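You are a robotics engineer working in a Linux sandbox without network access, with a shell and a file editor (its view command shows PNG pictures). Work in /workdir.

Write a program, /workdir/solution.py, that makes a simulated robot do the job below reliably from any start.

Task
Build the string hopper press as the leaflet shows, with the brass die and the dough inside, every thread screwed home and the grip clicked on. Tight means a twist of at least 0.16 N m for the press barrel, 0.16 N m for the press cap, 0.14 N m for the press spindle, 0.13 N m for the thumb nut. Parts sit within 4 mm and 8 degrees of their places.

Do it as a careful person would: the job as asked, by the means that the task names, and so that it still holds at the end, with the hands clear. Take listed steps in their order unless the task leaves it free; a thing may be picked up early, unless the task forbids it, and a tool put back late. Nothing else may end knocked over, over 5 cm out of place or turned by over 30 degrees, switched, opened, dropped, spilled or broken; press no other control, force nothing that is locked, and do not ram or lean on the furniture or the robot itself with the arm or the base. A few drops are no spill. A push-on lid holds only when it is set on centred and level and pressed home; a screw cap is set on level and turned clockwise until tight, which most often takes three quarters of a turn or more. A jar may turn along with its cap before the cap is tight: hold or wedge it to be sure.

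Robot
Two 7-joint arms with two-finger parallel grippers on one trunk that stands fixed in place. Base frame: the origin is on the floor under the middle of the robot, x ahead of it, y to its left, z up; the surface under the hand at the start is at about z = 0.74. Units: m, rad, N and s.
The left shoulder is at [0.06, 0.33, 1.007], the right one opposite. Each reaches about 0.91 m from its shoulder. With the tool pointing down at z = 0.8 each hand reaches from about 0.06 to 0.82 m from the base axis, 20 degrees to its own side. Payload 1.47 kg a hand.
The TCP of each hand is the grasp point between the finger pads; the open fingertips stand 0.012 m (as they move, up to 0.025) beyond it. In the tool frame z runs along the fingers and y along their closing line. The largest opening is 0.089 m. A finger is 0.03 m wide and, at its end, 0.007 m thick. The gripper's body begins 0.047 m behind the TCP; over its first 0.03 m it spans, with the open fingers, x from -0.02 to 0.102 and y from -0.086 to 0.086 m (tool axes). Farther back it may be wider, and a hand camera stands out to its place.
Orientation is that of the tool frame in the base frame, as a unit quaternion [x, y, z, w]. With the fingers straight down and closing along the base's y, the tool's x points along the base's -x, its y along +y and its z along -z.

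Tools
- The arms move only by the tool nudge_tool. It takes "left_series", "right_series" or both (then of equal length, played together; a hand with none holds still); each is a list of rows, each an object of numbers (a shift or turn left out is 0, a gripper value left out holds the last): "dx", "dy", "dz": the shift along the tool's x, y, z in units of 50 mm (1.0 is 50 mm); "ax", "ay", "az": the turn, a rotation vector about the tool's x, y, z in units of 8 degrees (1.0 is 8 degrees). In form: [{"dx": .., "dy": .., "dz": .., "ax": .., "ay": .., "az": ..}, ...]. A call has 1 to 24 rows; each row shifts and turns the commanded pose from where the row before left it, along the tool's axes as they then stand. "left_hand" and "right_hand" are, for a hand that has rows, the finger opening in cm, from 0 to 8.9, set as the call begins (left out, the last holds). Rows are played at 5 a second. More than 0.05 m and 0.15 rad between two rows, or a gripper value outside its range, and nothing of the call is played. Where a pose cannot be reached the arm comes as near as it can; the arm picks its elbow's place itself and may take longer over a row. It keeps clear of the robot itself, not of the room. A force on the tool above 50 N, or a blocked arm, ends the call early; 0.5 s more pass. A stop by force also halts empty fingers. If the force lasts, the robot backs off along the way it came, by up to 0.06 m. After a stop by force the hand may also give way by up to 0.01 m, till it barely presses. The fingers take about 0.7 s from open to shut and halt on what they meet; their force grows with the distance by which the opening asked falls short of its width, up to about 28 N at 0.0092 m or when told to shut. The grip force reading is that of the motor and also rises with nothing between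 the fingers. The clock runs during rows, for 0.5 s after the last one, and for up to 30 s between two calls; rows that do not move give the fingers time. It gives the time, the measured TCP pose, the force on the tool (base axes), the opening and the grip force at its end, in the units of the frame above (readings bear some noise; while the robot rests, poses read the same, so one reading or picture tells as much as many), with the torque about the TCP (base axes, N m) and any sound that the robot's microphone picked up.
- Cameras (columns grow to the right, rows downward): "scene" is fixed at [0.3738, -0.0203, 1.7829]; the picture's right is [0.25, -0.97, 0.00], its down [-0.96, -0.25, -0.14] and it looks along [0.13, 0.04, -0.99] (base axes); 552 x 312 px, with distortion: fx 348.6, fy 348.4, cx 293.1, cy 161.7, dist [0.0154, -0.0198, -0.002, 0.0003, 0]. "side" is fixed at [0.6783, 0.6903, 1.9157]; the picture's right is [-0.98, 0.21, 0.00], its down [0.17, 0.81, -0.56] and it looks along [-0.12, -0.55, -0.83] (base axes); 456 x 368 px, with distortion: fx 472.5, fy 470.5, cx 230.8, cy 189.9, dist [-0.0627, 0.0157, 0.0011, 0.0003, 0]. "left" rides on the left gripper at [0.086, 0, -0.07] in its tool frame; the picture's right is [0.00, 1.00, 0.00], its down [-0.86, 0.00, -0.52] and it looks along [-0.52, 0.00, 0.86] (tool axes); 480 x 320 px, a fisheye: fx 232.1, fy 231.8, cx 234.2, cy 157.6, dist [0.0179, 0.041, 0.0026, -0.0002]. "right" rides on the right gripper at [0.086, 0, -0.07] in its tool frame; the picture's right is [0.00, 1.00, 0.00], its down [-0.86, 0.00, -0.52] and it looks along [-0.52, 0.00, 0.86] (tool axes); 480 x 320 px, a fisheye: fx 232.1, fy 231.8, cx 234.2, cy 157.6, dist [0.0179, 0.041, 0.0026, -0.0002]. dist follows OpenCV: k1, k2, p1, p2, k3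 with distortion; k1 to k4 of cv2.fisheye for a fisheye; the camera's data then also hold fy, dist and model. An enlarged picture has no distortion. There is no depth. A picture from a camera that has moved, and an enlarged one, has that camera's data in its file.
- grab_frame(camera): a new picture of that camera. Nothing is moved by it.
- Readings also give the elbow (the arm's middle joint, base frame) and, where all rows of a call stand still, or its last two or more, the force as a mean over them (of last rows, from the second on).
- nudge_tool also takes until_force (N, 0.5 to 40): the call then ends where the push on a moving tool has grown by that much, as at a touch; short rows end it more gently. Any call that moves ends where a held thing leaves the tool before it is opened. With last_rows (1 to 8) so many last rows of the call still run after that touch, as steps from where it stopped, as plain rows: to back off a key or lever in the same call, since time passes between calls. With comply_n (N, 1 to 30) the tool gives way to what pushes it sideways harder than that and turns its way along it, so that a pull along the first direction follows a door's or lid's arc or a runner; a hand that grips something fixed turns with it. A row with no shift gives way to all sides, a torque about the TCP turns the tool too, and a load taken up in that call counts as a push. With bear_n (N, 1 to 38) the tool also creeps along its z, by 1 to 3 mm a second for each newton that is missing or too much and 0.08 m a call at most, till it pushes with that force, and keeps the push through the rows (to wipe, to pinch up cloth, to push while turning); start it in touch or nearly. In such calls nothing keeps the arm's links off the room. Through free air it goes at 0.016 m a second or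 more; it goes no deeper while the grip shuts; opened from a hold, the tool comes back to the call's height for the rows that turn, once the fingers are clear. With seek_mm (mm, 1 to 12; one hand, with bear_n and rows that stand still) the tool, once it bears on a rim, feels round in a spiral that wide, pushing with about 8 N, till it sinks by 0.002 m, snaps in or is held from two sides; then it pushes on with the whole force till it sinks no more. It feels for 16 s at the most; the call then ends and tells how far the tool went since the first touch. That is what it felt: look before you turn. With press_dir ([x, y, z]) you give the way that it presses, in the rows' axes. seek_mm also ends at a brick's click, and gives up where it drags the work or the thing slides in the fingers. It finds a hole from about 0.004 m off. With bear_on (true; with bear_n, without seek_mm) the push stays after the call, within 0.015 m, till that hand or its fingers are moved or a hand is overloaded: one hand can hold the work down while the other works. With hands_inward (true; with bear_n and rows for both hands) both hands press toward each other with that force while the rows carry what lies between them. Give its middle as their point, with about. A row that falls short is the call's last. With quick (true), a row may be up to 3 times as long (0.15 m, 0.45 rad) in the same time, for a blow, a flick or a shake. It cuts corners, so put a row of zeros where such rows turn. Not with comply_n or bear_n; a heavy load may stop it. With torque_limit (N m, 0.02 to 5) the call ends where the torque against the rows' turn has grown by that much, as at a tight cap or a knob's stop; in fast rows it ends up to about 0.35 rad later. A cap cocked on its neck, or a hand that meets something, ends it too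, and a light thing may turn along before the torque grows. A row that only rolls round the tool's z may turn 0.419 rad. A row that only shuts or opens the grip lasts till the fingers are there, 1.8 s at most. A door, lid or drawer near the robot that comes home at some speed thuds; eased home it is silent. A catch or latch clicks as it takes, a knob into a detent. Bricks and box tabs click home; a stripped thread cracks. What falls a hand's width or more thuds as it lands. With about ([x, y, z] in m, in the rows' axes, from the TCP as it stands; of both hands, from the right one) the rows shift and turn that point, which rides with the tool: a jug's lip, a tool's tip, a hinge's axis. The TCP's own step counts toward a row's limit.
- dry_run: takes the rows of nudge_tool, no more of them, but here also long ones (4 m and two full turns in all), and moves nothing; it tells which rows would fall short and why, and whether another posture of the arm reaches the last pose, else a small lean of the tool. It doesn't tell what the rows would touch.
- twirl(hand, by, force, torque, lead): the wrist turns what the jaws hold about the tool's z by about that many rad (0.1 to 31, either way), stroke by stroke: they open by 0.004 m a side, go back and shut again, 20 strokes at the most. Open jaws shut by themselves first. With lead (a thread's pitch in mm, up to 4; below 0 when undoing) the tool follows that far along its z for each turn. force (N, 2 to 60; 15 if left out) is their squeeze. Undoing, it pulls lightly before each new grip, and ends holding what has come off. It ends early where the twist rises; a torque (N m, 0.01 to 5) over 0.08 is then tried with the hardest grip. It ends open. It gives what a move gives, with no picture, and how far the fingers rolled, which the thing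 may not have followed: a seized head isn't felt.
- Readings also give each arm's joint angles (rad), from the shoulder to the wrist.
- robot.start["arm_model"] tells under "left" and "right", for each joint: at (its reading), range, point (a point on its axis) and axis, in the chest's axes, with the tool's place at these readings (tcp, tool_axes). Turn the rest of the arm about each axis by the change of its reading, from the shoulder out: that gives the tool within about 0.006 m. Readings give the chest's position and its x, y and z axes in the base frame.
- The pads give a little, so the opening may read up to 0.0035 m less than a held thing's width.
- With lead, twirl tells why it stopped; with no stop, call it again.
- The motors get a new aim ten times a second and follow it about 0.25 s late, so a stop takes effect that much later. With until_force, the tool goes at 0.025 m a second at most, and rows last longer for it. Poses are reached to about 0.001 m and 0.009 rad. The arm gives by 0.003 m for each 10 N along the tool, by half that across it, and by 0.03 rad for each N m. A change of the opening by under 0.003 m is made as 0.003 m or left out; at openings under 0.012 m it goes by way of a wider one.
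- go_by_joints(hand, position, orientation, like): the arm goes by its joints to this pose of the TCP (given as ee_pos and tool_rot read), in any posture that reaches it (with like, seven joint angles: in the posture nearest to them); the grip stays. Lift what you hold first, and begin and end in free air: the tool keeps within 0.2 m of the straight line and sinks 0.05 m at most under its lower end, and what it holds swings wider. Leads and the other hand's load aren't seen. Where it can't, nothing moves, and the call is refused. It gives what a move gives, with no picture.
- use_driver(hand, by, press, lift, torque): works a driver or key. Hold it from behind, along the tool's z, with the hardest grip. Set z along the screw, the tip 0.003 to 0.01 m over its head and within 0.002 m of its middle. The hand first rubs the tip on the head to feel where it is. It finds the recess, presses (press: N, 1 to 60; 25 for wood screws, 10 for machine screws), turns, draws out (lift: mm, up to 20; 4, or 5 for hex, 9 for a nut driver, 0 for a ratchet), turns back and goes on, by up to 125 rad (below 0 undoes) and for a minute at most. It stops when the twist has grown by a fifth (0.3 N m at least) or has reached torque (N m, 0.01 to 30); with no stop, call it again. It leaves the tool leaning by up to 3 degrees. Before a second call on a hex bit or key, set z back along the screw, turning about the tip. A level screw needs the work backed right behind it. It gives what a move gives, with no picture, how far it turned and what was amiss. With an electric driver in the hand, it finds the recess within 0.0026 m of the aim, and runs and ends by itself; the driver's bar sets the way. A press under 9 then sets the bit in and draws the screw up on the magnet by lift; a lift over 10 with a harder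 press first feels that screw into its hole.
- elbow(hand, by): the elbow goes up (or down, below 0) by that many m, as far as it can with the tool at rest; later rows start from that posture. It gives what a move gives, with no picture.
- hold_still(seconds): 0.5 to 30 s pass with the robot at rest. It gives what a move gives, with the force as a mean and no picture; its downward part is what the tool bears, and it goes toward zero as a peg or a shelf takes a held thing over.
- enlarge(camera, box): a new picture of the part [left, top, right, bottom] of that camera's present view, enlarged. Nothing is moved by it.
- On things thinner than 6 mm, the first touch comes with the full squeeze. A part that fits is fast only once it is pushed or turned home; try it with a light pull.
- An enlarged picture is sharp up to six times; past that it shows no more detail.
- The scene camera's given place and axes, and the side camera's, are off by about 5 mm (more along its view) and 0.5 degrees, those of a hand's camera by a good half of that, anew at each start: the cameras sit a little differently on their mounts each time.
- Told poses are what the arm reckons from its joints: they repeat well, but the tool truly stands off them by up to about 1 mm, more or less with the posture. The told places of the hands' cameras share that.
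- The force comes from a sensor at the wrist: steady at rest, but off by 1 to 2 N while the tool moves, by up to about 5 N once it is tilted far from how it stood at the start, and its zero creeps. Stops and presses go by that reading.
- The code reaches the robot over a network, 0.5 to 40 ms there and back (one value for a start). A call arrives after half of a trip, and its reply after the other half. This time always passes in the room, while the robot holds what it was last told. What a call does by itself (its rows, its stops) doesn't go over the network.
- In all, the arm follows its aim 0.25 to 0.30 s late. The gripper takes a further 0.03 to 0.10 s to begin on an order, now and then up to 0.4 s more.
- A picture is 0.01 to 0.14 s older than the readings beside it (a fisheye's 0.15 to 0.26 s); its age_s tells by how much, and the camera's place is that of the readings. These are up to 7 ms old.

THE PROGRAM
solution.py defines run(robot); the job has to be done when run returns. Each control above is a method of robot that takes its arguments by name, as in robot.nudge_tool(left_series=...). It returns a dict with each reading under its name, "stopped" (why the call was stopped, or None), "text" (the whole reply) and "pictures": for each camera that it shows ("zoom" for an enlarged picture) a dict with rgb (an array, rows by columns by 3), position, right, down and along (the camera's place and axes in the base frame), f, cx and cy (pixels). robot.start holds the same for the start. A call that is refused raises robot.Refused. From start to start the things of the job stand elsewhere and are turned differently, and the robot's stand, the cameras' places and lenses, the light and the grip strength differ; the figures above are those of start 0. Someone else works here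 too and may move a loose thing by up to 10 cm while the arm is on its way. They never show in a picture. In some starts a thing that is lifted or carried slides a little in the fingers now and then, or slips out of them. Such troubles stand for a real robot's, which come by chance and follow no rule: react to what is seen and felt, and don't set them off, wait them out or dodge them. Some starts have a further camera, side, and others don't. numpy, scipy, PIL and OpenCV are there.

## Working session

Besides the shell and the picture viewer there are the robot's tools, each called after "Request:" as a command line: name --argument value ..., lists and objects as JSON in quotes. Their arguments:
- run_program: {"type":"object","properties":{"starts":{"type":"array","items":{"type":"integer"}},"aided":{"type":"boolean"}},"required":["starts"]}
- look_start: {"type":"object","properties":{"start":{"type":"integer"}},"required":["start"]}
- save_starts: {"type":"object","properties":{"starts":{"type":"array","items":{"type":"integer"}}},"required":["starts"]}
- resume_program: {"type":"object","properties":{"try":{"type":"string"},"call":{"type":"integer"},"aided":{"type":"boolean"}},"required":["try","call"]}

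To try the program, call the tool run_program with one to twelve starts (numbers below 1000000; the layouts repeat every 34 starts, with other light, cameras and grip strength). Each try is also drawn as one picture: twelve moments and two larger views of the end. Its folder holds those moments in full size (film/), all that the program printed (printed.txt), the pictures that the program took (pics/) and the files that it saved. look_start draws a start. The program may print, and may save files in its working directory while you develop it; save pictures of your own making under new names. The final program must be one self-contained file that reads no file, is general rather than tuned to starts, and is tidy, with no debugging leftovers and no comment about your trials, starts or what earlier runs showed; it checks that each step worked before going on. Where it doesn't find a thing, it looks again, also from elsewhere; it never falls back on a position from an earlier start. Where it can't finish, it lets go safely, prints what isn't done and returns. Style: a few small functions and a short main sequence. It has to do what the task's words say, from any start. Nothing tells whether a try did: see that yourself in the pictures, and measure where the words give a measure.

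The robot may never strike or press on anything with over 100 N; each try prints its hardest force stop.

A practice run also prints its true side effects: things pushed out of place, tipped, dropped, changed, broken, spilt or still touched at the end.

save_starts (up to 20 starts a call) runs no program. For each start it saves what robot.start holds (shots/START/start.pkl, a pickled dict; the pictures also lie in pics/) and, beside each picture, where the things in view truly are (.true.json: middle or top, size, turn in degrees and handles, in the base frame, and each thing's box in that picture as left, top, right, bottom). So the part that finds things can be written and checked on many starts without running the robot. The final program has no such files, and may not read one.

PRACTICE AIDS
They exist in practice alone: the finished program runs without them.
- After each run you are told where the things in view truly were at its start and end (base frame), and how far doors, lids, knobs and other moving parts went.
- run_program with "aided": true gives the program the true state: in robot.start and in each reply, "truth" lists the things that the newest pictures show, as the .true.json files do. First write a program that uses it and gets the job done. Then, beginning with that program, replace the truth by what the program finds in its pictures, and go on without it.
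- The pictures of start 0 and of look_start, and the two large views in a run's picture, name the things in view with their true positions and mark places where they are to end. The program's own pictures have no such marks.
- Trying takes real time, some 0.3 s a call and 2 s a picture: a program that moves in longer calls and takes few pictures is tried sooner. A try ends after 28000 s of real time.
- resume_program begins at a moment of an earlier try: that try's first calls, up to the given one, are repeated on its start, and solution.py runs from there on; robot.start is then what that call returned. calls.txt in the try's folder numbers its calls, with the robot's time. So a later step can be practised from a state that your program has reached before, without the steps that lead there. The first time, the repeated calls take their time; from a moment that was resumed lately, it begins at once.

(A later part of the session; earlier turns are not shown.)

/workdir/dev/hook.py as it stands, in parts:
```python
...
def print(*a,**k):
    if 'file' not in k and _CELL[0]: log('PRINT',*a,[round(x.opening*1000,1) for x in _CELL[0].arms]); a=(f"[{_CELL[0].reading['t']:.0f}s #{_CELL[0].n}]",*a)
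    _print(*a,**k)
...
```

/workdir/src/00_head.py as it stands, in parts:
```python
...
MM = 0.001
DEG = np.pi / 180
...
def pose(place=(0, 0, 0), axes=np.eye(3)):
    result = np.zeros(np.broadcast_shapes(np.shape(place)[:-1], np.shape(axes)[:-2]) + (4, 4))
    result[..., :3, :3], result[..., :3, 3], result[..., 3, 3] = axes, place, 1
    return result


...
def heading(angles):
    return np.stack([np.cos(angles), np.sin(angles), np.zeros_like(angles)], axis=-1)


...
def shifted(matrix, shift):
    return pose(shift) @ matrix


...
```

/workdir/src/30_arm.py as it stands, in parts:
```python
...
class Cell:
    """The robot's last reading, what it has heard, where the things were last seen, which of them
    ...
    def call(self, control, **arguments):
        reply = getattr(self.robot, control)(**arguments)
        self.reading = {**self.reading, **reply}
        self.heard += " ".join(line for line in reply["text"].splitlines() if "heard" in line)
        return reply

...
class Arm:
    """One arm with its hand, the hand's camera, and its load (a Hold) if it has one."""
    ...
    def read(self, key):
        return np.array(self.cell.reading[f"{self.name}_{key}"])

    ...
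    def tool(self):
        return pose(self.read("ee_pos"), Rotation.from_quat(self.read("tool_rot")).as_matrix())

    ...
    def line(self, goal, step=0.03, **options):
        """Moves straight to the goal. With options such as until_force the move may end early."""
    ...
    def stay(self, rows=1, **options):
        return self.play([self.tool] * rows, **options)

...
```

```bash
cd /workdir; sed -n 418,428p runs/028_start10/calls.txt; sed -n '/mount grip/,$p' runs/028_start10/log.txt | cut -c1-170; grep -A8 "screw thumb" runs/028_start10/log.txt | cut -c1-250; cat dev/build.sh
```

```text
418 1018.9 s nudge_tool
419 1018.9 s enlarge
420 1019.9 s enlarge
421 1021.7 s nudge_tool
422 1022.7 s nudge_tool
423 1023.5 s nudge_tool
424 1025.0 s nudge_tool
425 1026.2 s nudge_tool
426 1028.9 s nudge_tool
427 1030.0 s go_by_joints
428 1031.9 s go_by_joints
[984s #394] mount grip
[990s #400]   upright crank 1.04 [601.6  19.1 968. ] tilt 0.0 yaw -152 ERR [ 0.4 -1.1  0.5]
[997s #406]   seen grip [0.65, 0.58, 0.57, 0.56, 0.19, 0.21, 0.58, 0.61, 0.61, 0.6, 0.56, 0.53, 0.52] [ 786.8 -260.3  752. ] tilt 89.4 yaw -42 moved [-0.6 -1.  -0.5] ERR 
[997s #406] plan_hold right grip cost 4.2 w 22/34 lean 29 slant 60 tip [-0.1 -1.7 16.5] cpu 4
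[997s #406] plan_seat right [550.2  -7.7 978.2] tilt 0.0 yaw 58 cpu 0
[1007s #410]   fit approach grip 0.50 moved [-0.1  0.3  0. ] turned [-0.   0.  -0.2] ERR [0.4 0.4 1.2]
[1011s #413] grasp right w 22.5 f 28.5 cpu 0
[1013s #414] plan_seat right [550.2  -7.7 978.2] tilt 0.0 yaw 58 cpu 0
[1013s #414] set_on right
[1019s #419]   fit measure_load grip 0.50 moved [ 1.3 -1.1  0.4] turned [-0.3 -0.7  0. ] ERR [ 1.8 -0.7 -3.2]
[1019s #419]   alt 0.63 [ 509.7   35.7 1027.6] tilt 25.9 yaw 57 ERR [ 3.6 -2.   0.9] truth tilt 3 
[1019s #420]   fit measure_press crank 1.04 moved [ 0.2  0.3 -0. ] turned [-0.   0.   0.1] ERR [ 0.5 -0.8  0.5]
[1025s #424] lower right True off [ 0.3 -0.4 -0.2] force [ 2.2 -1.4  1.3] cpu 0
[1036s #433]   seen grip [0.63, 0.55] [550.1  -8.4 975.8] tilt 0.7 yaw 51 moved [-0.2 -0.7 -0.4] ERR [ 0.2 -1.2 -0.2]
[1036s #433]   upright grip 0.62 [550.2  -8.  975.8] tilt 0.1 yaw 55 ERR [ 0.2 -1.  -0.2]
[1036s #433] click grip
[1043s #437]   stop nudge_tool stopped in row 10 (right hand): the force on the tool change
[1048s #439]   stop nudge_tool stopped in row 14 (right hand): the force on the tool change
[1048s #439]    ['heard: snap']
[1057s #447]   seen grip [0.64, 0.58] [550.5  -8.  974.9] tilt 0.5 yaw 56 moved [ 0.1 -0.  -0.9] ERR [ 0.3 -1.1 -0.1]
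[1057s #447]   upright grip 0.64 [550.3  -8.  974.9] tilt 0.1 yaw 52 ERR [ 0.3 -1.  -0.1]
[1057s #447] clear_hands
[1060s #448] end MB 602 ['brass die', 'barrel', 'dough', 'piston', 'cap', 'spindle', 'crank', 'thumb nut', 'grip']
[816s #378] screw thumb nut
[821s #382]   fit approach thumb nut 0.58 moved [ 0.3  0.  -0. ] turned [ 0. -0. -0.] ERR [ 0.4 -0.8  0.1]
[885s #385]    ['fingers rolled: 18.675']
[954s #386]    ['fingers rolled: 18.85']
[974s #387]   stop twirl the twist at the wrist rose to the torque asked for
[974s #387]    ['fingers rolled: 0.192', 'stopped: the twist at the wrist rose to the torque asked for']
[984s #394]   seen thumb nut [0.66, 0.43] [601.3  18.8 979.3] tilt 0.3 yaw -62 moved [-0.1 -0.4 -1.6] ERR [ 0.3 -1.2  0.2]
[984s #394]   upright thumb nut 0.70 [601.3  18.9 979.2] tilt 0.0 yaw -62 ERR [ 0.3 -1.1  0.1]
[984s #394] mount grip
#!/bin/sh
# usage: build.sh [extra dev files...]
cd /workdir; cat src/[0-9]*.py "$@" > solution.py; python -m py_compile solution.py
```

```bash
cd /workdir; cat > dev/x1.py <<'E'

def run(robot):
    np.set_printoptions(precision=1, suppress=True)
    def get(r): return pose(r['right_ee_pos'], Rotation.from_quat(r['right_tool_rot']).as_matrix())
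    class C: pass
    cell=Cell.__new__(Cell); cell.robot,cell.reading,cell.heard=robot,robot.start,''
    arm=Arm.__new__(Arm); arm.cell,arm.name=cell,'right'
    def truth():
        r=cell.call('enlarge',camera='right',box=[150,60,330,240]); T={t['name']:t for t in r['truth']}
        g=T['crank grip']; return f"crank {T['press crank']['yaw']} nut {T.get('thumb nut',{}).get('yaw')} grip-tool {(np.array(g['centre'])-arm.tool[:3,3])*1000} tilt {g.get('tilt')}"
    home=arm.tool; print(truth())
    for bear,ang in ((2,0),(2,120),(2,240),(3,60),(3,180),(3,300),(5,90)):
        arm.line(shifted(home,2.5*MM*heading(ang*DEG)),step=0.003)
        a=arm.tool
        arm.line(shifted(arm.tool,-0.012*Z),step=0.001,until_force=2)
        s=f"bear {bear} ang {ang} off {(a-home)[:3,3]*1000} touch {(arm.tool-home)[:3,3]*1000} {arm.read('contact_force')}"
        t=cell.reading['t']
        why=arm.stay(3,bear_n=bear,seek_mm=4,press_dir=(-Z @ arm.tool[:3, :3]).tolist())
        print(s,'->',(arm.tool-home)[:3,3]*1000,arm.read('contact_force'),f"{cell.reading['t']-t:.0f}s",why and why[30:75],truth())
        arm.line(shifted(arm.tool,(home-arm.tool)[2,3]*Z),step=0.004)
E
sh dev/build.sh dev/x1.py
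```

```text
(no output)
```

Request:
resume_program --try "028_start10" --call 423 --aided true

```text
start 10: the program ran to its end; ended at 1116 s after 36 calls; force stops 0; side effects: press grip is still touched; picture: runs/029_start10/film.png
truly, at the start (base frame, m): press stand middle [0.663, 0.053, 0.796], turned -90.0 degrees; brass die middle [0.509, 0.189, 0.755], turned -137.0 degrees; rice dough roll middle [0.73, 0.406, 0.76], turned -7.0 degrees; press piston middle [0.645, 0.182, 0.76], turned 53.0 degrees; press crank middle [0.57, -0.16, 0.762], turned -77.0 degrees; press barrel middle [0.748, 0.193, 0.792], turned 90.0 degrees; press cap middle [0.769, -0.161, 0.767], turned 99.0 degrees; press spindle middle [0.75, -0.055, 0.762], turned 11.0 degrees; thumb nut middle [0.514, -0.127, 0.759], turned -56.0 degrees; crank grip middle [0.775, -0.273, 0.751], turned 143.0 degrees; steel star die middle [0.573, 0.288, 0.757], turned 90.0 degrees; beech board middle [0.663, 0.053, 0.757], turned -90.0 degrees
truly, at the end (base frame, m): press stand middle [0.601, 0.02, 0.796], turned -88.0 degrees; brass die middle [0.6, 0.019, 0.843], turned -53.0 degrees; rice dough roll middle [0.602, 0.02, 0.872], turned -48.0 degrees; press piston middle [0.6, 0.02, 0.904], turned 31.0 degrees; press crank middle [0.576, 0.007, 0.979], turned -152.0 degrees; press barrel middle [0.601, 0.02, 0.873], turned 115.0 degrees; press cap middle [0.601, 0.02, 0.92], turned 112.0 degrees; press spindle middle [0.601, 0.02, 0.953], turned -61.0 degrees; thumb nut middle [0.601, 0.02, 0.988], turned -120.0 degrees; crank grip middle [0.55, -0.008, 1.016], turned -50.0 degrees; beech board middle [0.662, 0.052, 0.757], turned -90.0 degrees;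 steel star die middle [0.572, 0.287, 0.757], turned 90.0 degrees; string hopper press leaflet middle [0.937, 0.011, 0.873], turned -91.0 degrees
crank -152.0 nut -121.0 grip-tool [ 16.2 -10.4  -8.7] tilt 2
bear 2 ang 0 off [ 2.3 -0.5 -0.8] touch [ 2.6 -0.4 -8.6] [ 0.4 -1.2  1.7] -> [  1.2  -0.2 -22.9] [ 0.4 -1.4  1.9] 8s  it sank and bears again, or is held from two crank -152.0 nut -121.0 grip-tool [ 16.  -11.2  -9.8] tilt 2
bear 2 ang 120 off [-0.9  2.3 -0.3] touch [-0.9  2.3 -8.8] [ 0.8 -1.1  1.3] -> [  0.7   0.  -23.1] [ 0.4 -1.9  2.1] 7s  it sank and bears again, or is held from two crank -152.0 nut -121.0 grip-tool [ 15.5 -11.4  -9.6] tilt 3
bear 2 ang 240 off [-0.5 -2.5  0.1] touch [-0.5 -1.9 -9.6] [ 1.4 -0.3  1.5] -> [  0.3  -0.7 -23.2] [ 0.6 -1.3  2.2] 9s  it sank and bears again, or is held from two crank -152.0 nut -121.0 grip-tool [ 15.9 -10.7  -9.5] tilt 3
bear 3 ang 60 off [ 1.6  2.4 -0.9] touch [ 1.5  2.1 -9. ] [ 0.9 -1.3  2.1] -> [  1.4   0.5 -23.3] [ 0.9 -1.8  2.6] 8s  it sank and bears again, or is held from two crank -152.0 nut -121.0 grip-tool [ 15.8 -10.9  -9.4] tilt 2
bear 3 ang 180 off [-2.3  0.  -0.9] touch [-2.2 -0.2 -8.8] [ 0.7 -1.2  1.8] -> [  0.7  -0.8 -23.4] [ 0.6 -1.5  2.3] 8s  it sank and bears again, or is held from two crank -152.0 nut -121.0 grip-tool [ 16.5 -10.6  -9.3] tilt 2
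bear 3 ang 300 off [ 2.1 -1.9  0. ] touch [ 1.8 -1.4 -9.8] [ 0.1 -0.8  1.1] -> [  1.7  -0.5 -23.5] [ 0.4 -1.7  2.1] 6s  it sank and bears again, or is held from two crank -152.0 nut -121.0 grip-tool [ 15.5 -10.9  -9.2] tilt 1
bear 5 ang 90 off [0.4 3.4 0. ] touch [ 0.5  3.2 -9.1] [ 0.7 -1.3  1.6] -> [  1.5  -0.9 -23.8] [ 0.7 -1.1  2.4] 7s  it sank and bears again, or is held from two crank -152.0 nut -120.0 grip-tool [ 15.7 -10.5  -8.9] tilt 1
```

```bash
cd /workdir; awk -F'[#\\]]' '$2>=420' runs/028_start16/log.txt | cut -c1-170 | head -24; sed -n 444,464p runs/028_start16/calls.txt | tr '\n' ';'
```

```text
[1020s #420]   seen thumb nut [0.67, 0.39] [613.3 -48.4 978.4] tilt 1.1 yaw 58 moved [ 0.3 -0.4 -1. ] ERR [ 0.2 -1.2 -0.7]
[1020s #420]   upright thumb nut 0.66 [613.2 -48.2 978.4] tilt 0.0 yaw 58 ERR [ 0.2 -1.2 -0.7]
[1020s #420] mount grip
[1028s #426]   upright crank 0.88 [613.7 -48.2 966.7] tilt 0.0 yaw -156 ERR [-0.4 -0.6 -0.8]
[1028s #426] PRINT Trouble: no free way for the right arm [88.4, 88.1]
[1028s #426] clear_hands
[1037s #428] survey
[1048s #438] recognise grip 0.75 [0.9 2.2 3.4]; r die 0.70  FOUND ['grip', 'star die'] cpu 1
[1048s #438] mount grip
[1056s #444]   upright crank 0.96 [613.6 -48.2 966.7] tilt 0.1 yaw -157 ERR [-0.6 -0.5 -0.8]
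[1064s #451]   seen grip [0.41, 0.83, 0.73, 0.83, 0.73, 0.73, 0.74, 0.83, 0.83, 0.83, 0.62, 0.62, 0.62] [ 666.6 -390.7  750.5] tilt 87.9 yaw 95 moved [-1.4 -2.5 -3.3] ERR
[1064s #451] plan_hold right grip cost 4.4 w 22/34 lean 13 slant 75 tip [-0.2 -3.9 16.5] cpu 4
[1064s #451] plan_seat right [560.3 -71.1 978.1] tilt 0.0 yaw 83 cpu 0
[1074s #455]   fit approach grip 0.74 moved [0.1 0.  0. ] turned [ 0. -0.  0.] ERR [-0.4 -0.3  0.1]
[1078s #458] grasp right w 22.1 f 28.1 cpu 0
[1080s #459] plan_seat right [560.3 -71.1 978.1] tilt 0.0 yaw -157 cpu 0
[1080s #459] set_on right
[1085s #462]   fit measure_load grip 0.49 moved [ 0.2 -0.4 -0.1] turned [ 0.8  0.2 -0. ] ERR [ 0.7 -0.4 -1.1]
[1085s #462]   alt 0.53 [ 607.5 -137.9 1025.2] tilt 22.8 yaw -157 ERR [-0.2  2.   1.9] truth tilt 1 
[1085s #463]   fit measure_press crank 0.76 moved [-0.1  2.   0. ] turned [-0.   0.  -0.8] ERR [ 0.3 -0.5 -0.7]
[1092s #467] lower right True off [-0.2  0.4  0.1] force [ 0.8  0.9 -0.2] cpu 0
[1099s #474] refused go_by_joints it found no way there; nothing moved
[1103s #478]   seen grip [0.6, 0.53] [560.2 -67.4 974.6] tilt 2.0 yaw -162 moved [-0.1  0.8 -1.5] ERR [-0.1 -0.9 -1.4]
[1103s #478]   upright grip 0.60 [559.8 -68.4 974.4] tilt 0.0 yaw -160 ERR [-0.2 -1.4 -1.6]
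444 1055.8 s enlarge;445 1057.4 s go_by_joints;446 1060.0 s go_by_joints;447 1060.8 s nudge_tool;448 1060.8 s enlarge;449 1062.8 s go_by_joints;450 1063.6 s nudge_tool;451 1063.6 s enlarge;452 1070.2 s nudge_tool;453 1073.1 s go_by_joints;454 1073.8 s nudge_tool;455 1073.9 s enlarge;456 1074.7 s nudge_tool;457 1077.1 s nudge_tool;458 1078.3 s nudge_tool;459 1079.8 s nudge_tool;460 1084.1 s go_by_joints;461 1084.9 s nudge_tool;462 1084.9 s enlarge;463 1086.0 s enlarge;464 1088.3 s nudge_tool;
```

```bash
cd /workdir && wc -l src/*.py dev/*.py && cat dev/build.sh
```

```text
    93 src/00_head.py
   147 src/10_shapes.py
   108 src/15_things.py
   189 src/20_vision.py
   163 src/25_find.py
   242 src/30_arm.py
   169 src/40_plan.py
   438 src/50_job.py
    90 dev/base.py
    39 dev/collect.py
     2 dev/e.py
    16 dev/e1.py
    12 dev/e2.py
    32 dev/e3.py
    29 dev/e4.py
    32 dev/e5.py
    11 dev/e6.py
     6 dev/e7.py
     9 dev/ed.py
   103 dev/hook.py
    36 dev/kin.py
    46 dev/lib0.py
    13 dev/montage.py
    56 dev/off.py
    13 dev/rec.py
    47 dev/shape.py
    25 dev/shape2.py
     7 dev/showdata.py
    19 dev/t.py
    12 dev/t2.py
    25 dev/t3.py
    10 dev/t4.py
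     7 dev/t5.py
    16 dev/t6.py
    18 dev/t_align.py
    13 dev/t_align2.py
     9 dev/t_align3.py
    16 dev/t_close.py
    23 dev/t_fill.py
    28 dev/t_flip.py
    14 dev/t_load.py
    16 dev/t_load2.py
    26 dev/t_plan.py
    22 dev/t_seat.py
    10 dev/t_survey.py
    14 dev/truth.py
    14 dev/walls.py
    20 dev/x1.py
  2505 total
#!/bin/sh
# usage: build.sh [extra dev files...]
cd /workdir; cat src/[0-9]*.py "$@" > solution.py; python -m py_compile solution.py
```

```bash
cd /workdir && cat src/00_head.py src/10_shapes.py src/15_things.py
```

```text
"""Builds the string hopper press.

The hand cameras find each thing by fitting its known shape to their pictures. The heavy stand is
slid into reach of both arms. Each part is picked (and set down again if it needs turning over),
measured in the fingers, set on by feel, screwed or clicked home, and checked by sight.
"""
import itertools
from dataclasses import dataclass, field, replace
from functools import cache, cached_property
from operator import itemgetter
from typing import NamedTuple

import cv2
import numpy as np
from scipy import ndimage
from scipy.spatial.transform import Rotation

MM = 0.001
DEG = np.pi / 180
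X, Y, Z = np.eye(3)
TABLE_TOP, BOARD_TOP = 0.74, 0.75
first = itemgetter(0)


class Trouble(Exception):
    """A step that did not work."""


# ---------------------------------------------------------------- poses (4 x 4 matrices, or stacks of them)

def norm(vectors):
    return np.sqrt(np.einsum("...i,...i", vectors, vectors))


def unit(vectors):
    return vectors / (norm(vectors)[..., None] + 1e-12)


def turn(vectors):
    return Rotation.from_rotvec(vectors).as_matrix()


def pose(place=(0, 0, 0), axes=np.eye(3)):
    result = np.zeros(np.broadcast_shapes(np.shape(place)[:-1], np.shape(axes)[:-2]) + (4, 4))
    result[..., :3, :3], result[..., :3, 3], result[..., 3, 3] = axes, place, 1
    return result


def frame(z, x=(0.8, 0.6, 0.01)):
    """Axes with this z and, as nearly as can be, this x."""
    y = unit(np.cross(z, x))
    return np.column_stack([np.cross(y, unit(z)), y, unit(z)])


def heading(angles):
    return np.stack([np.cos(angles), np.sin(angles), np.zeros_like(angles)], axis=-1)


def spins(count):
    """Turns about z, evenly spaced."""
    return pose(axes=turn(np.arange(count)[:, None] * Z * 2 * np.pi / count))


def apply(matrix, points):
    if matrix.ndim == 2:
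        return points @ matrix[:3, :3].T + matrix[:3, 3]
    return points @ matrix[..., :3, :3].swapaxes(-1, -2) + matrix[..., None, :3, 3]


def inverse(matrix):
    return np.linalg.inv(matrix)


def shifted(matrix, shift):
    return pose(shift) @ matrix


def turned(matrix, vector, about):
    return pose(about, turn(vector)) @ shifted(matrix, -about)


def angle_between(a, b):
    return np.arccos(np.clip(np.sum(unit(a) * unit(b), axis=-1), -1, 1))


def turn_between(a, b):
    """The rotation vector, in the axes of pose a, that leads to pose b."""
    return Rotation.from_matrix(a[..., :3, :3].swapaxes(-1, -2) @ b[..., :3, :3]).as_rotvec()


def spaced(a, b, step):
    """Points from a to b, at most step apart."""
    return np.linspace(a, b, int(np.ceil(np.linalg.norm(np.subtract(b, a)) / step)) + 1)


# ---------------------------------------------------------------- shapes (sizes given in mm)

def circle(radius, height, step):
    count = int(2 * np.pi * radius / step) + 1
    return radius * heading(np.arange(count) * 2 * np.pi / count) + height * Z


def straight_edge(a, b, step):
    points = spaced(a, b, step)
    return (points[1:] + points[:-1]) / 2, unit(np.diff(points, axis=0)), np.full(len(points) - 1, True)


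class Lathed:
    """A solid of revolution; its profile lists (radius, height) from the bottom round to the top."""

    def __init__(self, *profile, at=(0, 0, 0)):
        self.profile, self.centre = np.array(profile) * MM, np.array(at) * MM
        self.faces = list(zip(self.profile, self.profile[1:]))
        self.hulls = [self.centre + np.vstack([circle(r, z, r / 5 + 1e-6) for r, z in face]) for face in self.faces]
        section = np.zeros(np.int32(np.max(profile, axis=0)[::-1] * 5 + 200), np.uint8)
        cv2.fillPoly(section, [np.int32(np.array(profile) * 40 + [0, 800])], 1, shift=3)
        outside, inside = ndimage.distance_transform_edt(1 - section), ndimage.distance_transform_edt(section)
        self.table = (outside - np.maximum(inside - 1, 0)) * 0.2 * MM

    def distance(self, points):
        local = (points - self.centre) * 5000
        row, column = local[..., 2] + 100.5, norm(local[..., :2]) + 0.5
        i, j = np.clip(row, 0, len(self.table) - 1), np.minimum(column, self.table.shape[1] - 1)
        return self.table[i.astype(int), j.astype(int)] + np.hypot(row - i, column - j) / 5000

    def skin(self, step):
        return self.centre + np.vstack([circle(r, z, step) for a, b in self.faces for r, z in spaced(a, b, step)[1:]])

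    def edges(self, eye, step):
        """Points on the rims and on the outline as seen from eye, the edge's direction there, and
        whether it is sharp."""
        eye = eye - self.centre
        for (before, (r, z)), (_, after) in zip(self.faces, self.faces[1:] + self.faces[:1]):
            if r > 0:
                ring, bend = circle(r, z, step), angle_between((r, z) - before, after - (r, z))
                yield self.centre + ring, unit(np.cross(Z, ring)), np.full(len(ring), bend > 0.6)
        for (r0, z0), (r1, z1) in self.faces:
            reach = (z1 - z0) * np.hypot(eye[0], eye[1])
            lean = (z1 - z0) * r0 + (r1 - r0) * (eye[2] - z0)
            if abs(lean) < reach:
                for out in heading(np.arctan2(eye[1], eye[0]) + np.array([-1, 1]) * np.arccos(lean / reach)):
                    yield straight_edge(self.centre + r0 * out + z0 * Z, self.centre + r1 * out + z1 * Z, step)


class Block:
    """A box that spans these ranges."""

    def __init__(self, x, y, z):
        self.low, self.high = np.sort([x, y, z]).T * MM
        self.hulls = [np.array(list(itertools.product(*zip(self.low, self.high))))]

    def distance(self, points):
        beyond = np.maximum(self.low - points, points - self.high)
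        return norm(np.maximum(beyond, 0)) + np.minimum(beyond.max(axis=-1), 0)

    def skin(self, step):
        points = np.array(list(itertools.product(*(spaced(a, b, step) for a, b in zip(self.low, self.high)))))
        return points[self.distance(points) > -1e-6]

    def edges(self, eye, step):
        for a, b in itertools.combinations(self.hulls[0], 2):
            if np.sum(a != b) == 1:
                yield straight_edge(a, b, step)


@dataclass(eq=False)
class Thing:
    """A rigid shape. Its marks are shapes that only lend it edges; its leans are the ways it may
    rest, as turns (degrees) about its x and y; it looks the same in so many turns about z (0: all)."""
    name: str
    stuff: str
    solids: list
    marks: list = ()
    leans: list = ((0, 0),)
    folds: int = 0

    @cached_property
    def hull(self):
        return np.vstack([hull for solid in self.solids for hull in solid.hulls])

    @cached_property
    def hull_starts(self):
        return np.cumsum([len(hull) for solid in self.solids for hull in solid.hulls])[:-1]

    @cached_property
    def middle(self):
        return (self.hull.min(axis=0) + self.hull.max(axis=0)) / 2

    @cached_property
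    def radius(self):
        return norm(self.hull - self.middle).max()

    @cached_property
    def skin(self):
        return np.vstack([solid.skin(self.radius / 4) for solid in self.solids])

    @cached_property
    def rests(self):
        return Rotation.from_euler("xy", self.leans, degrees=True).as_matrix()

    @cached_property
    def tilts(self):
        return angle_between(self.rests[:, 2], Z)

    @cached_property
    def attitudes(self):
        """The axes with which it may rest."""
        turns = spins(4 * round(self.radius / 0.005))[:, :3, :3]
        return np.vstack([turns[:None if self.folds == 1 or lean[0] % 180 else 1] @ rest
                          for lean, rest in zip(self.leans, self.rests)])

    def distance(self, points):
        return np.min([solid.distance(points) for solid in self.solids], axis=0)

    def edges(self, eye, step):
        edges = (edge for shape in (*self.solids, *self.marks) for edge in shape.edges(eye, step))
        return map(np.concatenate, zip(*edges))

    def resting(self, axes, place):
        """The pose with these axes in which it rests on that place."""
        lowest = np.min(self.hull @ axes[..., 2, :, None], axis=-2)
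        return pose(place - (axes @ self.middle) * (X + Y) - lowest * Z, axes)


def distance_to(things, points, limit=0.06):
    """How far the points are from the nearest of these things (a dict of poses), up to a limit."""
    result = np.full(points.shape[:-1], limit)
    low, high = points.reshape(-1, 3).min(axis=0, initial=9), points.reshape(-1, 3).max(axis=0, initial=-9)
    for thing, where in things.items():
        middle, reach = apply(where, thing.middle), thing.radius + limit
        if norm(middle - np.clip(middle, low, high)) < reach:
            near = norm(points - middle) < reach
            result[near] = np.minimum(result[near], thing.distance(apply(inverse(where), points[near])))
    return result


def hidden(points, eyes, things, margin=0):
    """The share of the points that these things hide from an eye; both may come in stacks."""
    rays = points[..., None, :] + (eyes[..., None, :] - points)[..., None, :] * np.linspace(0.15, 0.95, 32)[:, None]**2
    return np.mean(distance_to(things, rays, margin + MM).min(axis=-1) < margin, axis=-1)


# ---------------------------------------------------------------- the things of the job (mm, upright)

class Band(NamedTuple):
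    """A cylinder at which a part can be pinched; it may stand off the part's origin along x, and be
    pinched along x instead of y."""
    radius: float
    low: float
    high: float
    x: float = 0
    lengthwise: bool = False


@dataclass(eq=False)
class Part(Thing):
    """A part that goes onto another. Its underside meets the press at the height entry over the stand's
    foot, is lowered in the fingers to sunk, comes to rest at seat and ends at home. Meanwhile the
    fingers have to stay above its own height free. A thread is done up with so much twist (N m)."""
    bands: list = ()
    onto: Thing = None
    entry: float = 0
    sunk: float = 0
    seat: float = 0
    home: float = 0
    free: float = -4
    pitch: float = 0
    twist: float = 0


def tilts(*degrees):
    return [(angle, 0) for angle in degrees]


TABLE = Thing("table", "wood", [Block((-2000, 2000), (-2000, 2000), (-40, 0))])
BOARD = Thing("board", "wood", [Block((-150, 150), (-300, 300), (0, 10))])
SOCKET = Thing("board's socket", "wood", [Lathed((6.5, 0), (22, 0), (22, 24), (6.5, 24), (6.5, 0), at=(85, -150, 10))])
WALLS = Thing("walls and shelf", "pale", [Block((-900, 900), (side * 790, side * 900), (0, 2000)) for side in (-1, 1)]
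              + [Block((370, 900), (-900, 900), (0, 2000)), Block((160, 900), (-900, 900), (590, 2000))])
LEAFLET = Thing("leaflet", "pale", [Block((0, 100), (-212, 212), (0, 305))])
STAND = Part("stand", "iron", [
    Lathed((0, 0), (80, 0), (80, 6.3), (0, 6.3)),
    Lathed((20.3, 67), (40, 67), (40, 80), (24.3, 80), (24.3, 92), (20.3, 92), (20.3, 67))],
    bands=[Band(24.3, 80, 92)])
LEGS = Thing("stand's legs", "iron", [Lathed((0, 6), (75, 6), (75, 48), (46, 77), (0, 77))])
STAR_DIE = Thing("star die", "pale", [Lathed((0, 0), (19, 0), (19, 6.3), (23.7, 6.3), (23.7, 14), (0, 14))])

DIE = Part("brass die", "brass", STAR_DIE.solids,
           leans=tilts(0, 25, 50, 72, 155, 180), bands=[Band(23.8, 6.3, 14), Band(19, 0, 6)],
           onto=STAND, entry=92, sunk=86, seat=86, home=86, free=6)
BARREL = Part("barrel", "brass", [
    Lathed((24.6, 0), (28.5, 0), (28.5, 18.8), (24.4, 25.2), (24.4, 85), (21.2, 85), (21.2, 20), (24.6, 20), (24.6, 0))],
    leans=tilts(0, 94, 180), bands=[Band(24.4, 26, 85), Band(28.6, 0, 18)],
    onto=DIE, entry=100, sunk=84.5, seat=84.5, home=80, pitch=1.5, twist=0.23)
DOUGH = Part("dough", "pale", [Lathed((0, 0), (17, 0), (19.8, 3), (19.8, 41), (17, 44), (0, 44))],
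             leans=tilts(0, 20, 90), bands=[Band(19.8, 3, 41)],
             onto=BARREL, entry=165, sunk=145, seat=100, home=100, free=20)
PISTON = Part("piston", "brass", [Lathed((0, 0), (20.5, 0), (20.5, 5.7), (6.9, 5.7), (6.9, 19.4), (0, 19.4))],
              leans=tilts(0, 25, 50, 68, 133, 180), bands=[Band(7, 6, 19.4), Band(20.5, 0, 5.7)],
              onto=BARREL, entry=165, sunk=157, seat=144, home=144, free=8)
CAP = Part("cap", "brass", [
    Lathed((24.6, 0), (28, 0), (28, 17), (13.4, 17), (12, 19.8), (12, 33.6), (5.1, 33.6), (5.1, 12), (24.6, 12), (24.6, 0))],
    leans=tilts(0, 25, 45, 90, 135, 180), bands=[Band(11.8, 19.5, 33), Band(28.6, 0, 17)],
    onto=BARREL, entry=165, sunk=159, seat=159, home=153, pitch=2, twist=0.23)
SPINDLE = Part("spindle", "pale", [
    Lathed((0, 1), (5.7, 1), (5.7, 40), (11.8, 40), (11.8, 52), (0, 52)), Block((-4.5, 4.5), (-4.5, 4.5), (52, 63.3)),
    Lathed((0, 63.3), (2.7, 63.3), (2.7, 74.3), (0, 74.3))],
    leans=tilts(80, 66, 105, 0), folds=4, bands=[Band(12.2, 40, 52), Band(5.7, 1, 40), Band(2.9, 63.3, 74.3)],
    onto=CAP, entry=187, sunk=177, seat=177, home=165, free=10, pitch=3, twist=0.21)
PIN = 58
CRANK = Part("crank", "brass", [
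    Lathed((0, 0), (10.4, 0), (10.4, 12), (0, 12)), Block((9, 50), (-5.2, 5.2), (0, 8)),
    Lathed((0, 0), (9.4, 0), (9.4, 8), (3.8, 8), (3.8, 23), (0, 23), at=(PIN, 0, 0))],
    marks=[Block((-5.2, 5.2), (-5.2, 5.2), (11, 12))],
    leans=[*tilts(0, 25, -25, 45, -45, 90, -90), (0, 15), (0, -15), (0, 35), (0, -35), (180, -10)], folds=1,
    bands=[Band(10.4, 0, 12), Band(38.9, 0, 8, x=28.5, lengthwise=True)],
    onto=SPINDLE, entry=240.5, sunk=217, seat=217, home=217, free=0)
NUT = Part("thumb nut", "brass", [
    Lathed((0, 10), (3.2, 10), (3.2, 0.3), (9.8, 0.3), (10.8, 1.6), (10.8, 11.5), (8.1, 16.5), (0, 17.6))],
    leans=tilts(0, 25, 90, 155, 180), bands=[Band(10.8, 1, 11.5)],
    onto=SPINDLE, entry=240.5, sunk=235, seat=235, home=229, pitch=1, twist=0.19)
GRIP = Part("grip", "red", [Lathed((0, 16), (4.2, 16), (4.2, 1), (9.4, 1), (10.4, 7), (11.1, 25.4), (9.3, 33), (0, 33))],
            leans=tilts(0, 70, 88, 110, 180), bands=[Band(11.2, 8, 27)],
            onto=CRANK, entry=241, sunk=228, seat=226, home=225, free=0)
PARTS = (DIE, BARREL, DOUGH, PISTON, CAP, SPINDLE, CRANK, NUT, GRIP)
LOOSE = (*PARTS, STAR_DIE)


def fingertip(opening):
    """How far the fingertips stand beyond the TCP."""
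    return np.sqrt(0.055**2 - (opening / 2 - 0.0089)**2) - 0.030


@cache
def hand_shape(opening):
    """The gripper at an opening in whole mm, in the tool's frame, and the points that stand for it."""
    tip, half = fingertip(opening * MM) / MM, opening / 2
    fingers, bulk = [], [Block((-22, 22), (-52, 52), (-80, -44))]
    for side in (-1, 1):
        fingers += [Block((-15.5, 15.5), (side * half, side * (half + 7)), (tip - 10, tip)),
                    Block((-15.5, 15.5), (side * half, side * (half + 13)), (tip - 38, tip - 10))]
        bulk += [Block((-16, 16), (side * (half + 6), side * (half + 22)), (tip - 52, tip - 38)),
                 Block((-8, 8), (side * (half + 15), side * (55 + 0.35 * opening)), (-75, -30))]
    behind = [Block((-58, 37), (-45, 45), (-150, -80)), Block((40, 104), (-20, 20), (-105, -50))]
    fine = np.vstack([block.skin(5.3 * MM) for block in fingers])
    coarse = np.vstack([block.skin(17 * MM) for block in bulk + behind])
    margins = np.r_[np.zeros(len(fine)), np.full(len(coarse), 5 * MM)]
    return Thing("hand", "iron", fingers + bulk), np.vstack([fine, coarse]), margins
```

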